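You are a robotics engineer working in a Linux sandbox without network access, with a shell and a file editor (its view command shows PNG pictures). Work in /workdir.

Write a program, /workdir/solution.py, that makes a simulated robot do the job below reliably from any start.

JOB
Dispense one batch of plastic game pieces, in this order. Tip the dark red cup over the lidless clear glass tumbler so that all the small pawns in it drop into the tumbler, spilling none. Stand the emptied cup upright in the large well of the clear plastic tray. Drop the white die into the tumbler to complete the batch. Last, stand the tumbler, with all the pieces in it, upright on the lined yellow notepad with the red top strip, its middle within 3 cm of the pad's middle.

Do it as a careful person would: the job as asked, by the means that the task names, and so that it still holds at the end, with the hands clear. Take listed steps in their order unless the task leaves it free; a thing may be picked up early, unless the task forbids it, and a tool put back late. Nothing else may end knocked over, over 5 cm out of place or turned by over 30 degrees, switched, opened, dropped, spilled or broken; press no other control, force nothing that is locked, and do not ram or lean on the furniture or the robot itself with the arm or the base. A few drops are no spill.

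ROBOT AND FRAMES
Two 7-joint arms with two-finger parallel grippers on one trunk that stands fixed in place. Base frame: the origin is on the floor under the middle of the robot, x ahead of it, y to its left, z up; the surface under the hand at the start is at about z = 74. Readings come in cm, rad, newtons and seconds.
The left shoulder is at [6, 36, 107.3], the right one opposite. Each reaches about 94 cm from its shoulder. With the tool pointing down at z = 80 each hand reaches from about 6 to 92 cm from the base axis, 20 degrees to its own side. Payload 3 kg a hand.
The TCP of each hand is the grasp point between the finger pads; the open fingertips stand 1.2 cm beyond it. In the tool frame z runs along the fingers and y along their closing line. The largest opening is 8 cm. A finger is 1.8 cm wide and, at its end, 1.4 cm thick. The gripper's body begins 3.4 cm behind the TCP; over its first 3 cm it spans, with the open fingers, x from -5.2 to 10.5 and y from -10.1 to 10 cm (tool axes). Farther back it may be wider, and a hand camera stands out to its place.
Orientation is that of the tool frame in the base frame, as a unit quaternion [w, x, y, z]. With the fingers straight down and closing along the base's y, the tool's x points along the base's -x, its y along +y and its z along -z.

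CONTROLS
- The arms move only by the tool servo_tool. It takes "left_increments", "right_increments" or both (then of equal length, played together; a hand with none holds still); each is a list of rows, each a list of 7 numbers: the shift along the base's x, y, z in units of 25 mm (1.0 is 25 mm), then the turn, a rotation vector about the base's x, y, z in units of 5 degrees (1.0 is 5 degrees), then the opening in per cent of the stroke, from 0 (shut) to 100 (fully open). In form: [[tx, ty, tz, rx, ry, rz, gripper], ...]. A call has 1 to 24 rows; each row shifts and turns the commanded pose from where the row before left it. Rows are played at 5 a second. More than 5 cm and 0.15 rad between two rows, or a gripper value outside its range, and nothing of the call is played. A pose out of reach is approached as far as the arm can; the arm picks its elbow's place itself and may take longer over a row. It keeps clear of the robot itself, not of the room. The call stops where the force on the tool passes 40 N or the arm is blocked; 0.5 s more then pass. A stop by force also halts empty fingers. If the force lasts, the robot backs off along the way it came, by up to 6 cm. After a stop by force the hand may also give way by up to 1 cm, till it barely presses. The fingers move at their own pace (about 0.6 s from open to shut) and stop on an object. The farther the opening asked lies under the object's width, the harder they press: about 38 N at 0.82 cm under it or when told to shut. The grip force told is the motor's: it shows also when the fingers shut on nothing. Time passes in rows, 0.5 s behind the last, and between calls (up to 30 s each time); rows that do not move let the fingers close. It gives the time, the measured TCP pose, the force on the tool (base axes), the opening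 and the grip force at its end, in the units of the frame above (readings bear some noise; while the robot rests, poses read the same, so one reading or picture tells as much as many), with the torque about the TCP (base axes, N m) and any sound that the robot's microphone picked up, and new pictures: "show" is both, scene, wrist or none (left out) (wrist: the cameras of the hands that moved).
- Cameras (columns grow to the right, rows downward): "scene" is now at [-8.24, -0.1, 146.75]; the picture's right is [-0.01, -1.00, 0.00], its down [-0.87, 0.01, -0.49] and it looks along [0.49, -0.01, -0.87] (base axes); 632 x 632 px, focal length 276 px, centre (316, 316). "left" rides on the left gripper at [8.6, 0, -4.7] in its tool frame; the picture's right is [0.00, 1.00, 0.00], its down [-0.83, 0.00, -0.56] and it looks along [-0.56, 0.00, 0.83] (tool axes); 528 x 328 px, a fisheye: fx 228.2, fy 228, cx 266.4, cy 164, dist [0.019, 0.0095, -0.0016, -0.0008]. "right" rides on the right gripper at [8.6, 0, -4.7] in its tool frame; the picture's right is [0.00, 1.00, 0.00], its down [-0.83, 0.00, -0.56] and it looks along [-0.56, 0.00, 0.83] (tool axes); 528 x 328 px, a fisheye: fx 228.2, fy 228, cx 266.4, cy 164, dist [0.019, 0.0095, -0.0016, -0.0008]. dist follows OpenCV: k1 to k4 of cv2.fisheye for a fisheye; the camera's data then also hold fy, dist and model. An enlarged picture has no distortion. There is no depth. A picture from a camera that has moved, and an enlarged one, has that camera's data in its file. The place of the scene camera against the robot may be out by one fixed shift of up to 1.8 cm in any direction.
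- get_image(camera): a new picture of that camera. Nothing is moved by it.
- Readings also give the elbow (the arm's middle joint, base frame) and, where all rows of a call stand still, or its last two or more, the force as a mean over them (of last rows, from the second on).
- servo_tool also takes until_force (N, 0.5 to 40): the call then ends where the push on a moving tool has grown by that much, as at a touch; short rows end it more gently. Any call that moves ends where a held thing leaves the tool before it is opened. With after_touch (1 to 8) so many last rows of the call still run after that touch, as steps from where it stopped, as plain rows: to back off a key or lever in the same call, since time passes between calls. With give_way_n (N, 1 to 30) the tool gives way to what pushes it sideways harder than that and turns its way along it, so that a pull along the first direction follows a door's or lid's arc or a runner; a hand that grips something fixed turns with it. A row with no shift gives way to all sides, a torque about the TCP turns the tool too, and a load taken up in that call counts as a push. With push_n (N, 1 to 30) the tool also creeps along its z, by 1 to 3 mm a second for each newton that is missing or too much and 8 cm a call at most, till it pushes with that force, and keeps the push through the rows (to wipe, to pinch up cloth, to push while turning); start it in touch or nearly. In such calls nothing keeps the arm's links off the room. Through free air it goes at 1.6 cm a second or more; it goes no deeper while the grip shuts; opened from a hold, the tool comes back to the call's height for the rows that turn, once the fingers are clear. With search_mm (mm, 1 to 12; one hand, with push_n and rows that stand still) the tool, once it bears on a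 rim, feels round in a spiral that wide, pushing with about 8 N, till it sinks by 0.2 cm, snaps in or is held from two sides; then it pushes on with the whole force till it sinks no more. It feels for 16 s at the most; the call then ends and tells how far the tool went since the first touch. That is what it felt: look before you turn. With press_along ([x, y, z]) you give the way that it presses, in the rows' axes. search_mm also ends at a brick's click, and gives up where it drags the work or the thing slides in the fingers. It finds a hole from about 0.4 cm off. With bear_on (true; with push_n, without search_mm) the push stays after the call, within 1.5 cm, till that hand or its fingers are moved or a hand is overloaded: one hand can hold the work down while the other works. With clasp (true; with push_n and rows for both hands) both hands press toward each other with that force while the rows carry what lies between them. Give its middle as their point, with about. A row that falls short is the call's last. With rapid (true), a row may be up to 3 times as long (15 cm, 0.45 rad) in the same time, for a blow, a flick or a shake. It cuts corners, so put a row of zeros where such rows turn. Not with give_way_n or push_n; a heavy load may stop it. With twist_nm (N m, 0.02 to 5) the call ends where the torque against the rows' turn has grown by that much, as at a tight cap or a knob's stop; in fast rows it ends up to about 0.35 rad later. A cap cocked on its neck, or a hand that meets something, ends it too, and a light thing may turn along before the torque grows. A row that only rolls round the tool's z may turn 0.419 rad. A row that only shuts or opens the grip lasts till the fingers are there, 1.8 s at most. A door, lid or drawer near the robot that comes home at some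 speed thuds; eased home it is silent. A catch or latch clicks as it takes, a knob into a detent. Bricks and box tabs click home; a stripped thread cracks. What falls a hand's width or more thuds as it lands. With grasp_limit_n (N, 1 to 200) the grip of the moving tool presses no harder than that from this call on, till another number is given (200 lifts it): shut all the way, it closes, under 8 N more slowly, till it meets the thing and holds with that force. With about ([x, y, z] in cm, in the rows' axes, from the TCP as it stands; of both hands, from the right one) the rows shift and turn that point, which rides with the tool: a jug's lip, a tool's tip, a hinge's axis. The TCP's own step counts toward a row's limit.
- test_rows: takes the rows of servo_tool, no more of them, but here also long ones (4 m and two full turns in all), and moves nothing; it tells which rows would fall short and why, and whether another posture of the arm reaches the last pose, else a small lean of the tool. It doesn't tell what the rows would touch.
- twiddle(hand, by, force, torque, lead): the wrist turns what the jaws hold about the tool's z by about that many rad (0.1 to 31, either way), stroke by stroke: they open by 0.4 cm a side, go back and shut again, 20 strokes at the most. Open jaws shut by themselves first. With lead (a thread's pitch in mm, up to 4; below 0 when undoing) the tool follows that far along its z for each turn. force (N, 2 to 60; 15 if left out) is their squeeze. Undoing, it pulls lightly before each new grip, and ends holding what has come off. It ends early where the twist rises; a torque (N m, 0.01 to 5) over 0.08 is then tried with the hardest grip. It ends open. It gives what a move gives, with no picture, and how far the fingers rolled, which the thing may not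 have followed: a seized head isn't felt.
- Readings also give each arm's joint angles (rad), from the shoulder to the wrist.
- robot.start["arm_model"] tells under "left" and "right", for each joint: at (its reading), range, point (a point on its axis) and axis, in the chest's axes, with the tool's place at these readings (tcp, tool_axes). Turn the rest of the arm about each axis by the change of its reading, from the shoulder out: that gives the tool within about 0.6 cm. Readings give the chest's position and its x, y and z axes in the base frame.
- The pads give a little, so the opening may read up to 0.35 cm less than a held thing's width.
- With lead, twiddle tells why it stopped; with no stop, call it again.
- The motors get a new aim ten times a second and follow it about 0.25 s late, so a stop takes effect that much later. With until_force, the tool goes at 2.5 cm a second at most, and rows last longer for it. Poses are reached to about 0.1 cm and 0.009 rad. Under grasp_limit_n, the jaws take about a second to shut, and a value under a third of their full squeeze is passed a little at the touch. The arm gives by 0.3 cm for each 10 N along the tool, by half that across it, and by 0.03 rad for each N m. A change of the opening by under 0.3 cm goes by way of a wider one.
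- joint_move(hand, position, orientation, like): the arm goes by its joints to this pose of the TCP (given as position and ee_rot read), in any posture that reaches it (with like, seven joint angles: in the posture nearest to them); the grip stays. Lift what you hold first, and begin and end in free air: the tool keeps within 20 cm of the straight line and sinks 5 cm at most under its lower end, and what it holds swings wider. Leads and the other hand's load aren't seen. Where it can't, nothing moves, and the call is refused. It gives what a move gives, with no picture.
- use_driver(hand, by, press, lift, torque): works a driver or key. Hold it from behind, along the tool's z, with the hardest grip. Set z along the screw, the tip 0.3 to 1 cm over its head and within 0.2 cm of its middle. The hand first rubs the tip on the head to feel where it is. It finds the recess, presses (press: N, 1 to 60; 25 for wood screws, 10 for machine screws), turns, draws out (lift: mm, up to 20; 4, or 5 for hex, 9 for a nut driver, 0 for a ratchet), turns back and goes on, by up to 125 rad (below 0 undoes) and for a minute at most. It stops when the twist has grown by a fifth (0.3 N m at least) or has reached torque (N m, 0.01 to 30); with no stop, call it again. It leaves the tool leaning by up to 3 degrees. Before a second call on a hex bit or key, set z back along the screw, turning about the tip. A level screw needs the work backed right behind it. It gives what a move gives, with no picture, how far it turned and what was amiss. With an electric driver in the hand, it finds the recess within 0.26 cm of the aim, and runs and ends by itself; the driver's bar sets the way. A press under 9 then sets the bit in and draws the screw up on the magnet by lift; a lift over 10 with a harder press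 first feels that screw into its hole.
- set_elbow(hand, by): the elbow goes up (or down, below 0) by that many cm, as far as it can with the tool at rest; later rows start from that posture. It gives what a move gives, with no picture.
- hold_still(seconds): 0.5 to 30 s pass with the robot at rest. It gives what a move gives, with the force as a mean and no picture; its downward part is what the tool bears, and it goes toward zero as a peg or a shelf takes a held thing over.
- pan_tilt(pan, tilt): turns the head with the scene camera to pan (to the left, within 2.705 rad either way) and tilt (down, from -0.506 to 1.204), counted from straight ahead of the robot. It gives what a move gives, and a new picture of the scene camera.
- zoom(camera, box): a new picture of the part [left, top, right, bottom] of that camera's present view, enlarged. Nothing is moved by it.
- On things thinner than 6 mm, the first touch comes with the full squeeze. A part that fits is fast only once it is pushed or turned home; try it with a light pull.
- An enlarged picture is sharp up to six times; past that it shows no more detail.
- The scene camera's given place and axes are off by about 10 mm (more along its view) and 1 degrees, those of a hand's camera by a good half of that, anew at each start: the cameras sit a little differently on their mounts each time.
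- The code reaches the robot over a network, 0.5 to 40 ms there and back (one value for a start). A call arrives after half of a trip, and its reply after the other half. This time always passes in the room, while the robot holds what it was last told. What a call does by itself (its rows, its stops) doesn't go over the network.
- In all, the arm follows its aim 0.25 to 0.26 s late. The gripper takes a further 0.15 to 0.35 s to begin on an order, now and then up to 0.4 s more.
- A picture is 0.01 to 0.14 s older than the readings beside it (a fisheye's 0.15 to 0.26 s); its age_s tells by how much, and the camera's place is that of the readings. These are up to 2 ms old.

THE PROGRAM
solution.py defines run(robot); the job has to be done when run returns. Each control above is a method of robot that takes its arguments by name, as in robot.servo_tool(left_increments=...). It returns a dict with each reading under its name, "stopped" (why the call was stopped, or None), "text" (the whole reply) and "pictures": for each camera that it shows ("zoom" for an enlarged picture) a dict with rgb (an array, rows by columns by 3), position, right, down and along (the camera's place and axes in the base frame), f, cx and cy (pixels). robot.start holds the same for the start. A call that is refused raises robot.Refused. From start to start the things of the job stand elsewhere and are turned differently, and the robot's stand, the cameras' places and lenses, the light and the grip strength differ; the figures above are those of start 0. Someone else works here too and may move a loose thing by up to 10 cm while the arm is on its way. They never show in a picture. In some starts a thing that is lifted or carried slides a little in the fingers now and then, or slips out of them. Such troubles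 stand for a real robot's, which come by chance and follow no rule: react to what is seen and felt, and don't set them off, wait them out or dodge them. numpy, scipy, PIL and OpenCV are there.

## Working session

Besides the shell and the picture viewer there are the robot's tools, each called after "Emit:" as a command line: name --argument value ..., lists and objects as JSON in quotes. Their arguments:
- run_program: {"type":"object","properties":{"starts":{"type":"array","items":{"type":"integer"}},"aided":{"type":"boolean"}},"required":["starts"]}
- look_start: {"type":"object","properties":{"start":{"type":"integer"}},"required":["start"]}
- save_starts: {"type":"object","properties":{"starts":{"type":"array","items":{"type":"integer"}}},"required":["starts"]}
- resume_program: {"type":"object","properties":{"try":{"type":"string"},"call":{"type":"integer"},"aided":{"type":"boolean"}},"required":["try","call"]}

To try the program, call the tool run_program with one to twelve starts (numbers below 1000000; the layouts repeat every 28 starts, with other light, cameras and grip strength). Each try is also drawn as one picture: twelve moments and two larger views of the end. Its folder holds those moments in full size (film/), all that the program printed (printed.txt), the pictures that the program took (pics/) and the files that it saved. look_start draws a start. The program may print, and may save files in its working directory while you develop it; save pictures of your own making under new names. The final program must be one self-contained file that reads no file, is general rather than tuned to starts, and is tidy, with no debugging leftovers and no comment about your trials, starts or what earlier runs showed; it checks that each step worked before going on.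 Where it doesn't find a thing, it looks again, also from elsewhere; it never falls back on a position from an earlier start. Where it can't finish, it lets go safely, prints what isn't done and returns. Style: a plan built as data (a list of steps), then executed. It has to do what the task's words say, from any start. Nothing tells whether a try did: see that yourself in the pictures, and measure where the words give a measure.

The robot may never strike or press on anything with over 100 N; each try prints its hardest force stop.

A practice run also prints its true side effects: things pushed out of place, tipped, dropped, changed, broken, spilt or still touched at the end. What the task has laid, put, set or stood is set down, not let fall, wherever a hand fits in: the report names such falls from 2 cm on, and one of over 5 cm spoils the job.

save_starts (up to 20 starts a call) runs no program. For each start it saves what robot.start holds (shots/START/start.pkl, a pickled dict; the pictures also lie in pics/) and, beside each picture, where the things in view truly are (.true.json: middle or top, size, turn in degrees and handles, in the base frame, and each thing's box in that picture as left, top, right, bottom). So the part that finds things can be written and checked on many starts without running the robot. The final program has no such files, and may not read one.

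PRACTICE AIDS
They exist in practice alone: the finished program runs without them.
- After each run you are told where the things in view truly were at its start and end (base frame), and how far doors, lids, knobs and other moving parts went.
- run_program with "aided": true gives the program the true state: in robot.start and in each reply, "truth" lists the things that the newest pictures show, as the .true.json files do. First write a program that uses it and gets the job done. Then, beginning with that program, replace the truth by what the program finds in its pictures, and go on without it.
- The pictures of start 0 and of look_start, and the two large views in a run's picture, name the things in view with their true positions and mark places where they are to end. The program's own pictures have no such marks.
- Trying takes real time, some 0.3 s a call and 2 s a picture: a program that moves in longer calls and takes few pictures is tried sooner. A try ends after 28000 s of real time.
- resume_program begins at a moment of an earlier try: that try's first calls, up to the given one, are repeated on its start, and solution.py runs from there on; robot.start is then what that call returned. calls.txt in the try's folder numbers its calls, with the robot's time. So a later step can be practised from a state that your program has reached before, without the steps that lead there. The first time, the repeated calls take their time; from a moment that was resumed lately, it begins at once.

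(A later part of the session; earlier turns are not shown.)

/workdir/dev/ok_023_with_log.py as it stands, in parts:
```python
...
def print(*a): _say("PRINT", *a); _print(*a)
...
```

Emit:
run_program --starts '[213352,687841,866342,458075,704308,192721,463146,29679]'

```text
start 213352: the program ran to its end; ended at 256 s after 182 calls; force stops 0; side effects: none; picture: runs/026_start213352/film.png
truly, at the start (base frame, cm): dice cup middle [47.0, -17.0, 77.8], turned -90.0 degrees; tumbler middle [50.2, 0.4, 78.6], turned -109.0 degrees; green pawn middle [45.9, -16.7, 74.9], turned -18.0 degrees; yellow pawn middle [47.1, -16.0, 74.9], turned -95.0 degrees; red pawn middle [48.1, -16.8, 74.9], turned 1.0 degrees; large tray well top [79.0, -3.1, 74.3], turned -85.0 degrees; die middle [54.3, -33.6, 74.6], turned 173.0 degrees; notepad middle [46.1, 38.6, 74.4], turned -179.0 degrees; game box lid middle [74.9, -28.4, 77.7], turned to -0.0 degrees (shut 0.0, open 150.0)
truly, at the end (base frame, cm): dice cup middle [79.2, -3.0, 78.2], turned 135.0 degrees; tumbler middle [46.2, 38.9, 79.4], turned -110.0 degrees; green pawn middle [44.3, 37.6, 76.5], turned -109.0 degrees; yellow pawn middle [48.0, 37.8, 76.5], turned 2.0 degrees; red pawn middle [45.6, 40.1, 76.5], turned 25.0 degrees; large tray well top [79.0, -3.1, 74.3], turned -85.0 degrees; die middle [45.5, 38.4, 76.6], turned 55.0 degrees; notepad middle [46.1, 38.6, 74.4], turned -179.0 degrees; sponge middle [67.0, 45.0, 75.6]
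truly, parts that move: game box lid turns from 0 (shut) to 150 (open) degrees: -0 at the start, -0 to -0 on the way, -0 at the end; dial turns from 0 (shut) to 355 (open) degrees: 0 at the start, 0 to 0 on the way, 0 at the end
The batch is dispensed.

start 687841: the program ran to its end; ended at 245 s after 183 calls; force stops 0; side effects: none; picture: runs/026_start687841/film.png
truly, at the start (base frame, cm): dice cup middle [47.0, -12.0, 77.8], turned -90.0 degrees; tumbler middle [53.1, 0.4, 78.6], turned 165.0 degrees; green pawn middle [45.9, -11.7, 74.9], turned -18.0 degrees; yellow pawn middle [47.1, -11.0, 74.9], turned -95.0 degrees; red pawn middle [48.1, -11.8, 74.9], turned 1.0 degrees; large tray well top [79.0, 1.9, 74.3], turned -85.0 degrees; die middle [42.1, -4.6, 74.6], turned 109.0 degrees; notepad middle [48.6, 28.7, 74.4], turned -161.0 degrees; jar lid middle [91.0, 23.0, 84.4], turned -90.0 degrees; token jar middle [91.0, 23.0, 79.4], turned -90.0 degrees; clear game tray middle [74.0, 1.5, 75.3], turned -85.0 degrees
truly, at the end (base frame, cm): dice cup middle [79.2, 1.9, 78.2], turned 131.0 degrees; tumbler middle [48.9, 29.3, 79.4], turned 165.0 degrees; green pawn middle [50.7, 29.8, 76.5], turned 131.0 degrees; yellow pawn middle [47.4, 28.2, 76.5], turned -41.0 degrees; red pawn middle [50.7, 27.6, 76.5], turned -28.0 degrees; large tray well top [79.0, 1.9, 74.3], turned -85.0 degrees; die middle [48.8, 30.7, 76.6], turned -140.0 degrees; notepad middle [48.6, 28.7, 74.4], turned -161.0 degrees; sponge middle [67.0, 50.0, 75.6]
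truly, parts that move: game box lid turns from 0 (shut) to 150 (open) degrees: -0 at the start, -0 to -0 on the way, -0 at the end; dial turns from 0 (shut) to 355 (open) degrees: 0 at the start, 0 to 0 on the way, 0 at the end
The batch is dispensed.

start 866342: the program ran to its end; ended at 251 s after 179 calls; force stops 0; side effects: none; picture: runs/026_start866342/film.png
truly, at the start (base frame, cm): dice cup middle [47.0, -12.0, 77.8], turned -90.0 degrees; tumbler middle [49.0, 19.0, 78.6], turned 74.0 degrees; green pawn middle [45.9, -11.7, 74.9], turned -18.0 degrees; yellow pawn middle [47.1, -11.0, 74.9], turned -95.0 degrees; red pawn middle [48.1, -11.8, 74.9], turned 1.0 degrees; large tray well top [79.0, 1.9, 74.3], turned -85.0 degrees; die middle [34.3, -2.3, 74.6], turned -157.0 degrees; notepad middle [48.1, 34.9, 74.4], turned -114.0 degrees
truly, at the end (base frame, cm): dice cup middle [78.7, 1.8, 78.2], turned 132.0 degrees; tumbler middle [48.0, 35.1, 79.4], turned 73.0 degrees; green pawn middle [48.0, 33.3, 76.5], turned 136.0 degrees; yellow pawn middle [46.4, 34.3, 76.5], turned 77.0 degrees; red pawn middle [49.8, 35.2, 76.5], turned -67.0 degrees; large tray well top [79.0, 1.9, 74.3], turned -85.0 degrees; die middle [48.3, 36.5, 76.6], turned -93.0 degrees; notepad middle [48.1, 34.9, 74.4], turned -114.0 degrees; sponge middle [67.0, 50.0, 75.6]
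truly, parts that move: game box lid turns from 0 (shut) to 150 (open) degrees: -0 at the start, -0 to -0 on the way, -0 at the end; dial turns from 0 (shut) to 355 (open) degrees: 0 at the start, 0 to 0 on the way, 0 at the end
The batch is dispensed.

start 458075: the program ran to its end; ended at 255 s after 182 calls; force stops 0; side effects: none; picture: runs/026_start458075/film.png
truly, at the start (base frame, cm): dice cup middle [37.0, -17.0, 77.8], turned -90.0 degrees; tumbler middle [42.6, 8.5, 78.6], turned 1.0 degrees; green pawn middle [35.9, -16.7, 74.9], turned -18.0 degrees; yellow pawn middle [37.1, -16.0, 74.9], turned -95.0 degrees; red pawn middle [38.1, -16.8, 74.9], turned 1.0 degrees; large tray well top [69.0, -3.1, 74.3], turned -85.0 degrees; die middle [26.3, -15.2, 74.6], turned -1.0 degrees; notepad middle [30.5, 14.2, 74.4], turned -171.0 degrees; game box lid middle [64.9, -28.4, 77.7], turned to -0.0 degrees (shut 0.0, open 150.0); game box middle [65.5, -28.5, 75.8], turned -97.0 degrees; jar lid middle [81.0, 18.0, 84.4], turned -90.0 degrees
truly, at the end (base frame, cm): dice cup middle [69.0, -2.9, 78.2], turned 131.0 degrees; tumbler middle [30.7, 14.4, 79.4], turned 0.0 degrees; green pawn middle [29.5, 13.1, 76.5], turned 150.0 degrees; yellow pawn middle [28.5, 13.9, 76.5], turned 87.0 degrees; red pawn middle [31.1, 13.0, 76.5], turned -10.0 degrees; large tray well top [69.0, -3.1, 74.3], turned -85.0 degrees; die middle [32.3, 15.7, 76.6], turned -149.0 degrees; notepad middle [30.5, 14.2, 74.4], turned -171.0 degrees; sponge middle [57.0, 45.0, 75.6]; game box lid middle [64.9, -28.4, 77.7], turned to -0.0 degrees (shut 0.0, open 150.0)
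truly, parts that move: game box lid turns from 0 (shut) to 150 (open) degrees: -0 at the start, -0 to -0 on the way, -0 at the end; dial turns from 0 (shut) to 355 (open) degrees: 0 at the start, 0 to 0 on the way, 0 at the end
The batch is dispensed.

start 704308: the program ran to its end; ended at 296 s after 219 calls; force stops 0; side effects: none; picture: runs/026_start704308/film.png
truly, at the start (base frame, cm): dice cup middle [37.0, -12.0, 77.8], turned -90.0 degrees; tumbler middle [31.3, 2.9, 78.6], turned -32.0 degrees; green pawn middle [35.9, -11.7, 74.9], turned -18.0 degrees; yellow pawn middle [37.1, -11.0, 74.9], turned -95.0 degrees; large tray well top [69.0, 1.9, 74.3], turned -85.0 degrees; die middle [35.2, -20.5, 74.6], turned -70.0 degrees; notepad middle [28.5, 31.0, 74.4], turned 9.0 degrees; game box lid middle [64.9, -23.4, 77.7], turned to -0.0 degrees (shut 0.0, open 150.0); jar lid middle [81.0, 23.0, 84.4], turned -90.0 degrees
truly, at the end (base frame, cm): dice cup middle [68.9, 2.1, 78.2], turned 126.0 degrees; tumbler middle [28.0, 30.9, 79.4], turned -37.0 degrees; green pawn middle [30.1, 29.5, 76.5], turned -14.0 degrees; yellow pawn middle [28.4, 30.5, 76.5], turned -15.0 degrees; red pawn middle [29.2, 28.9, 77.0], turned -80.0 degrees; large tray well top [69.0, 1.9, 74.3], turned -85.0 degrees; die middle [29.9, 32.1, 76.6], turned 52.0 degrees; notepad middle [28.5, 31.0, 74.4], turned 9.0 degrees; sponge middle [57.0, 50.0, 75.6]; game box lid middle [64.9, -23.4, 77.7], turned to -0.0 degrees (shut 0.0, open 150.0); jar lid middle [81.0, 23.0, 84.4], turned -90.0 degrees
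truly, parts that move: game box lid turns from 0 (shut) to 150 (open) degrees: -0 at the start, -0 to -0 on the way, -0 at the end; dial turns from 0 (shut) to 355 (open) degrees: 0 at the start, 0 to 0 on the way, 0 at the end
Setback while trying to stand the tumbler on the notepad: the notepad is out of reach with this hold.
The batch is dispensed.

start 192721: the program ran to its end; ended at 258 s after 186 calls; force stops 0; side effects: none; picture: runs/026_start192721/film.png
truly, at the start (base frame, cm): dice cup middle [42.0, -17.0, 77.8], turned -90.0 degrees; tumbler middle [38.2, 2.9, 78.6], turned -143.0 degrees; green pawn middle [40.9, -16.7, 74.9], turned -18.0 degrees; yellow pawn middle [42.1, -16.0, 74.9], turned -95.0 degrees; red pawn middle [43.1, -16.8, 74.9], turned 1.0 degrees; large tray well top [74.0, -3.1, 74.3], turned -85.0 degrees; die middle [31.1, -47.8, 74.6], turned -32.0 degrees; notepad middle [45.4, 39.6, 74.4], turned -55.0 degrees; jar lid middle [86.0, 18.0, 84.4], turned -90.0 degrees; game box lid middle [69.9, -28.4, 77.7], turned to -0.0 degrees (shut 0.0, open 150.0); game box middle [70.5, -28.5, 75.8], turned -97.0 degrees
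truly, at the end (base frame, cm): dice cup middle [74.0, -3.0, 78.2], turned 144.0 degrees; tumbler middle [45.7, 40.1, 79.4], turned -151.0 degrees; green pawn middle [45.3, 37.6, 76.5], turned -1.0 degrees; yellow pawn middle [44.6, 39.8, 76.5], turned -27.0 degrees; red pawn middle [44.0, 41.5, 76.5], turned 144.0 degrees; large tray well top [74.0, -3.1, 74.3], turned -85.0 degrees; die middle [46.1, 39.6, 76.6], turned -91.0 degrees; notepad middle [45.4, 39.6, 74.4], turned -55.0 degrees; sponge middle [62.0, 45.0, 75.6]; game box lid middle [69.9, -28.4, 77.7], turned to -0.0 degrees (shut 0.0, open 150.0)
truly, parts that move: game box lid turns from 0 (shut) to 150 (open) degrees: -0 at the start, -0 to -0 on the way, -0 at the end; dial turns from 0 (shut) to 355 (open) degrees: 0 at the start, 0 to 0 on the way, 0 at the end
The batch is dispensed.

start 463146: the program ran to its end; ended at 254 s after 184 calls; force stops 0; side effects: none; picture: runs/026_start463146/film.png
truly, at the start (base frame, cm): dice cup middle [47.0, -17.0, 77.8], turned -90.0 degrees; tumbler middle [38.2, -2.4, 78.6], turned -86.0 degrees; yellow pawn middle [47.1, -16.0, 74.9], turned -95.0 degrees; red pawn middle [48.1, -16.8, 74.9], turned 1.0 degrees; large tray well top [79.0, -3.1, 74.3], turned -85.0 degrees; die middle [43.1, -49.5, 74.6], turned 95.0 degrees; notepad middle [48.8, 22.5, 74.4], turned -28.0 degrees
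truly, at the end (base frame, cm): dice cup middle [79.1, -2.8, 78.2], turned 135.0 degrees; tumbler middle [49.2, 23.0, 79.4], turned -88.0 degrees; green pawn middle [50.0, 24.3, 76.5], turned 109.0 degrees; yellow pawn middle [47.2, 24.4, 76.5], turned -165.0 degrees; red pawn middle [49.6, 20.5, 76.5], turned -89.0 degrees; large tray well top [79.0, -3.1, 74.3], turned -85.0 degrees; die middle [51.4, 23.5, 76.6], turned 178.0 degrees; notepad middle [48.8, 22.5, 74.4], turned -28.0 degrees; sponge middle [67.0, 45.0, 75.6]
truly, parts that move: game box lid turns from 0 (shut) to 150 (open) degrees: -0 at the start, -0 to -0 on the way, -0 at the end; dial turns from 0 (shut) to 355 (open) degrees: 0 at the start, 0 to 0 on the way, 0 at the end
The batch is dispensed.

start 29679: the program ran to its end; ended at 251 s after 185 calls; force stops 0; side effects: none; picture: runs/026_start29679/film.png
truly, at the start (base frame, cm): dice cup middle [37.0, -7.0, 77.8], turned -90.0 degrees; tumbler middle [40.8, 8.5, 78.6], turned -163.0 degrees; green pawn middle [35.9, -6.7, 74.9], turned -18.0 degrees; yellow pawn middle [37.1, -6.0, 74.9], turned -95.0 degrees; large tray well top [69.0, 6.9, 74.3], turned -85.0 degrees; die middle [39.7, -0.8, 74.6], turned -105.0 degrees; notepad middle [32.0, 28.8, 74.4], turned 17.0 degrees; jar lid middle [81.0, 28.0, 84.4], turned -90.0 degrees; game box lid middle [64.9, -18.4, 77.7], turned to -0.0 degrees (shut 0.0, open 150.0); game box middle [65.5, -18.5, 75.8], turned -97.0 degrees; dial middle [88.0, -11.0, 78.8], turned to 0.0 degrees (shut 0.0, open 355.0); token jar middle [81.0, 28.0, 79.4], turned -90.0 degrees
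truly, at the end (base frame, cm): dice cup middle [69.1, 7.0, 78.2], turned 126.0 degrees; tumbler middle [32.2, 29.1, 79.4], turned -163.0 degrees; green pawn middle [30.3, 28.8, 76.5], turned -4.0 degrees; yellow pawn middle [32.3, 31.5, 77.3], turned -23.0 degrees; red pawn middle [30.9, 31.3, 77.3], turned 157.0 degrees; large tray well top [69.0, 6.9, 74.3], turned -85.0 degrees; die middle [34.4, 28.7, 76.6], turned -50.0 degrees; notepad middle [32.0, 28.8, 74.4], turned 17.0 degrees; sponge middle [57.0, 55.0, 75.6]; jar lid middle [81.0, 28.0, 84.4], turned -90.0 degrees
truly, parts that move: game box lid turns from 0 (shut) to 150 (open) degrees: -0 at the start, -0 to -0 on the way, -0 at the end; dial turns from 0 (shut) to 355 (open) degrees: 0 at the start, 0 to 0 on the way, 0 at the end
The batch is dispensed.
```

View /workdir/runs/026_start704308/film.png

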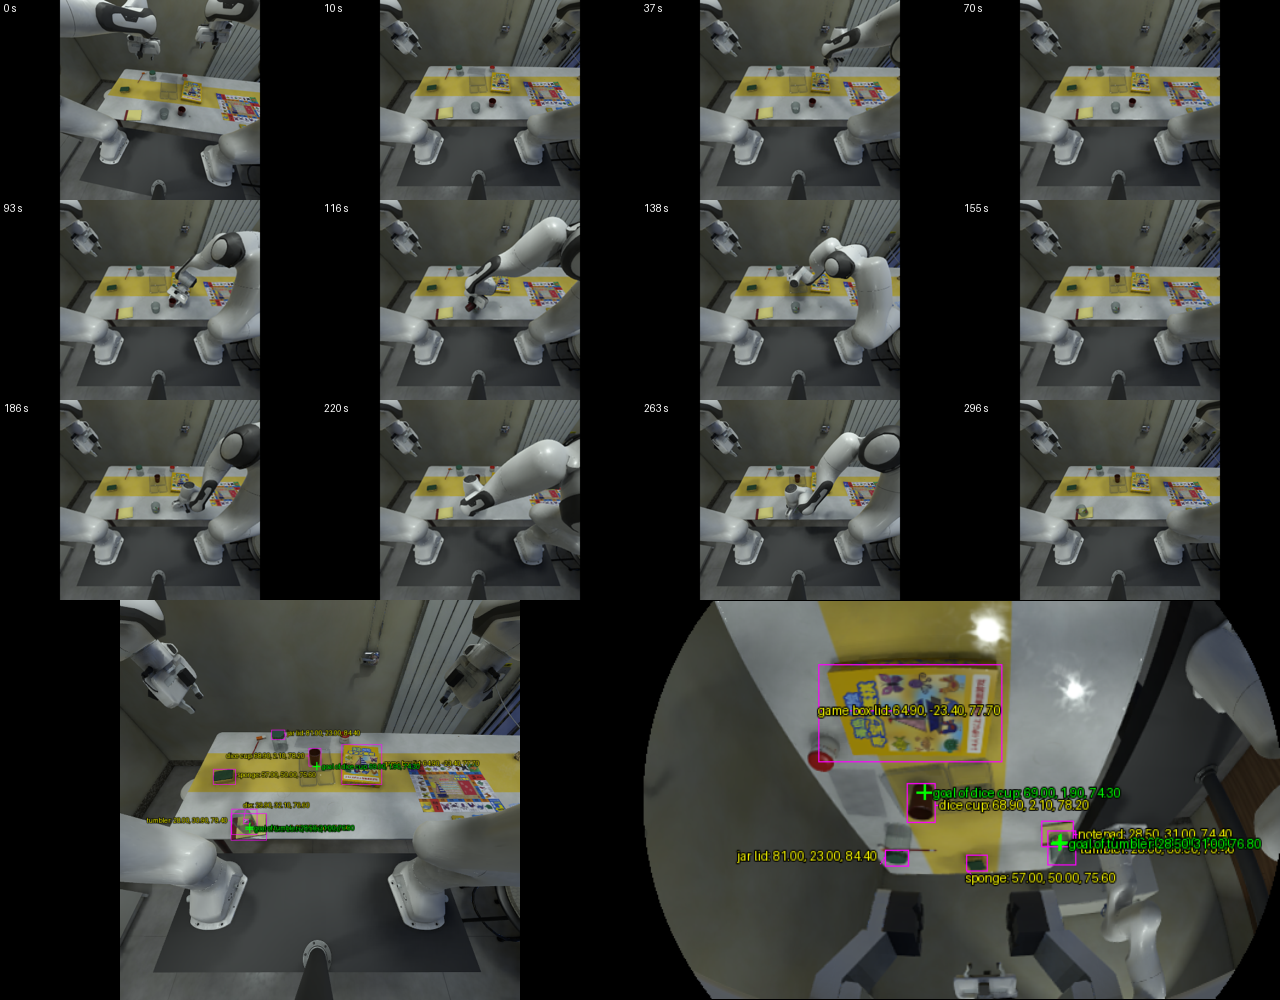

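```bash
cd /workdir && cat runs/026_start704308/printed.txt; echo; tail -n 75 runs/026_start704308/calls.txt | cut -c1-170; python3 - <<'E'
import numpy as np
R={213352:((46.2,38.9),(46.1,38.6),(79.2,-3.0),(79.0,-3.1),[(44.3,37.6),(48.0,37.8),(45.6,40.1),(45.5,38.4)]),
687841:((48.9,29.3),(48.6,28.7),(79.2,1.9),(79.0,1.9),[(50.7,29.8),(47.4,28.2),(50.7,27.6),(48.8,30.7)]),
866342:((48.0,35.1),(48.1,34.9),(78.7,1.8),(79.0,1.9),[(48.0,33.3),(46.4,34.3),(49.8,35.2),(48.3,36.5)]),
458075:((30.7,14.4),(30.5,14.2),(69.0,-2.9),(69.0,-3.1),[(29.5,13.1),(28.5,13.9),(31.1,13.0),(32.3,15.7)]),
704308:((28.0,30.9),(28.5,31.0),(68.9,2.1),(69.0,1.9),[(30.1,29.5),(28.4,30.5),(29.2,28.9),(29.9,32.1)]),
192721:((45.7,40.1),(45.4,39.6),(74.0,-3.0),(74.0,-3.1),[(45.3,37.6),(44.6,39.8),(44.0,41.5),(46.1,39.6)]),
463146:((49.2,23.0),(48.8,22.5),(79.1,-2.8),(79.0,-3.1),[(50.0,24.3),(47.2,24.4),(49.6,20.5),(51.4,23.5)]),
29679:((32.2,29.1),(32.0,28.8),(69.1,7.0),(69.0,6.9),[(30.3,28.8),(32.3,31.5),(30.9,31.3),(34.4,28.7)])}
d=lambda a,b:float(np.hypot(a[0]-b[0],a[1]-b[1]))
for s,(t,p,c,w,ps) in R.items(): print(s,'tumbler-pad %.2f cup-well %.2f farthest piece from tumbler axis %.2f'%(d(t,p),d(c,w),max(d(t,q) for q in ps)))
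E
```

```text
Setback while trying to stand the tumbler on the notepad: the notepad is out of reach with this hold.
The batch is dispensed.

145 199.8 s servo_tool
146 202.1 s servo_tool
147 203.1 s hold_still
148 203.1 s get_image
149 203.1 s zoom
150 208.6 s servo_tool
151 209.6 s hold_still
152 210.6 s hold_still
153 210.6 s get_image
154 210.6 s zoom
155 211.7 s hold_still
156 211.7 s get_image
157 211.7 s zoom
158 213.8 s servo_tool
159 213.8 s test_rows
160 218.8 s servo_tool
161 219.8 s hold_still
162 219.8 s get_image
163 223.4 s servo_tool
164 224.4 s hold_still
165 224.4 s get_image
166 225.6 s servo_tool
167 230.4 s servo_tool
168 231.9 s servo_tool
169 233.4 s servo_tool
170 233.4 s test_rows
171 234.7 s servo_tool
172 237.1 s servo_tool
173 238.8 s servo_tool
174 240.7 s servo_tool
175 242.8 s servo_tool
176 247.5 s servo_tool
177 248.5 s hold_still
178 249.5 s hold_still
179 249.6 s get_image
180 249.6 s zoom
181 250.6 s hold_still
182 250.6 s get_image
183 250.7 s zoom
184 252.3 s servo_tool
185 252.3 s test_rows
186 257.3 s servo_tool
187 258.3 s hold_still
188 258.3 s get_image
189 261.9 s servo_tool
190 262.9 s hold_still
191 262.9 s get_image
192 263.0 s get_image
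193 263.0 s zoom
194 263.1 s get_image
195 263.2 s zoom
196 264.4 s servo_tool
197 269.1 s servo_tool
198 270.6 s servo_tool
199 272.1 s servo_tool
200 272.2 s test_rows
201 276.5 s servo_tool
202 277.5 s hold_still
203 277.5 s get_image
204 279.6 s servo_tool
205 281.5 s servo_tool
206 283.6 s servo_tool
207 285.1 s servo_tool
208 286.1 s hold_still
209 286.1 s get_image
210 286.1 s zoom
211 287.2 s hold_still
212 287.2 s get_image
213 287.3 s zoom
214 290.8 s servo_tool
215 294.3 s servo_tool
216 295.3 s hold_still
217 296.4 s hold_still
218 296.4 s get_image
219 296.4 s zoom
213352 tumbler-pad 0.32 cup-well 0.22 farthest piece from tumbler axis 2.30
687841 tumbler-pad 0.67 cup-well 0.20 farthest piece from tumbler axis 2.48
866342 tumbler-pad 0.22 cup-well 0.32 farthest piece from tumbler axis 1.80
458075 tumbler-pad 0.28 cup-well 0.20 farthest piece from tumbler axis 2.26
704308 tumbler-pad 0.51 cup-well 0.22 farthest piece from tumbler axis 2.52
192721 tumbler-pad 0.58 cup-well 0.10 farthest piece from tumbler axis 2.53
463146 tumbler-pad 0.64 cup-well 0.32 farthest piece from tumbler axis 2.53
29679 tumbler-pad 0.36 cup-well 0.14 farthest piece from tumbler axis 2.56
```

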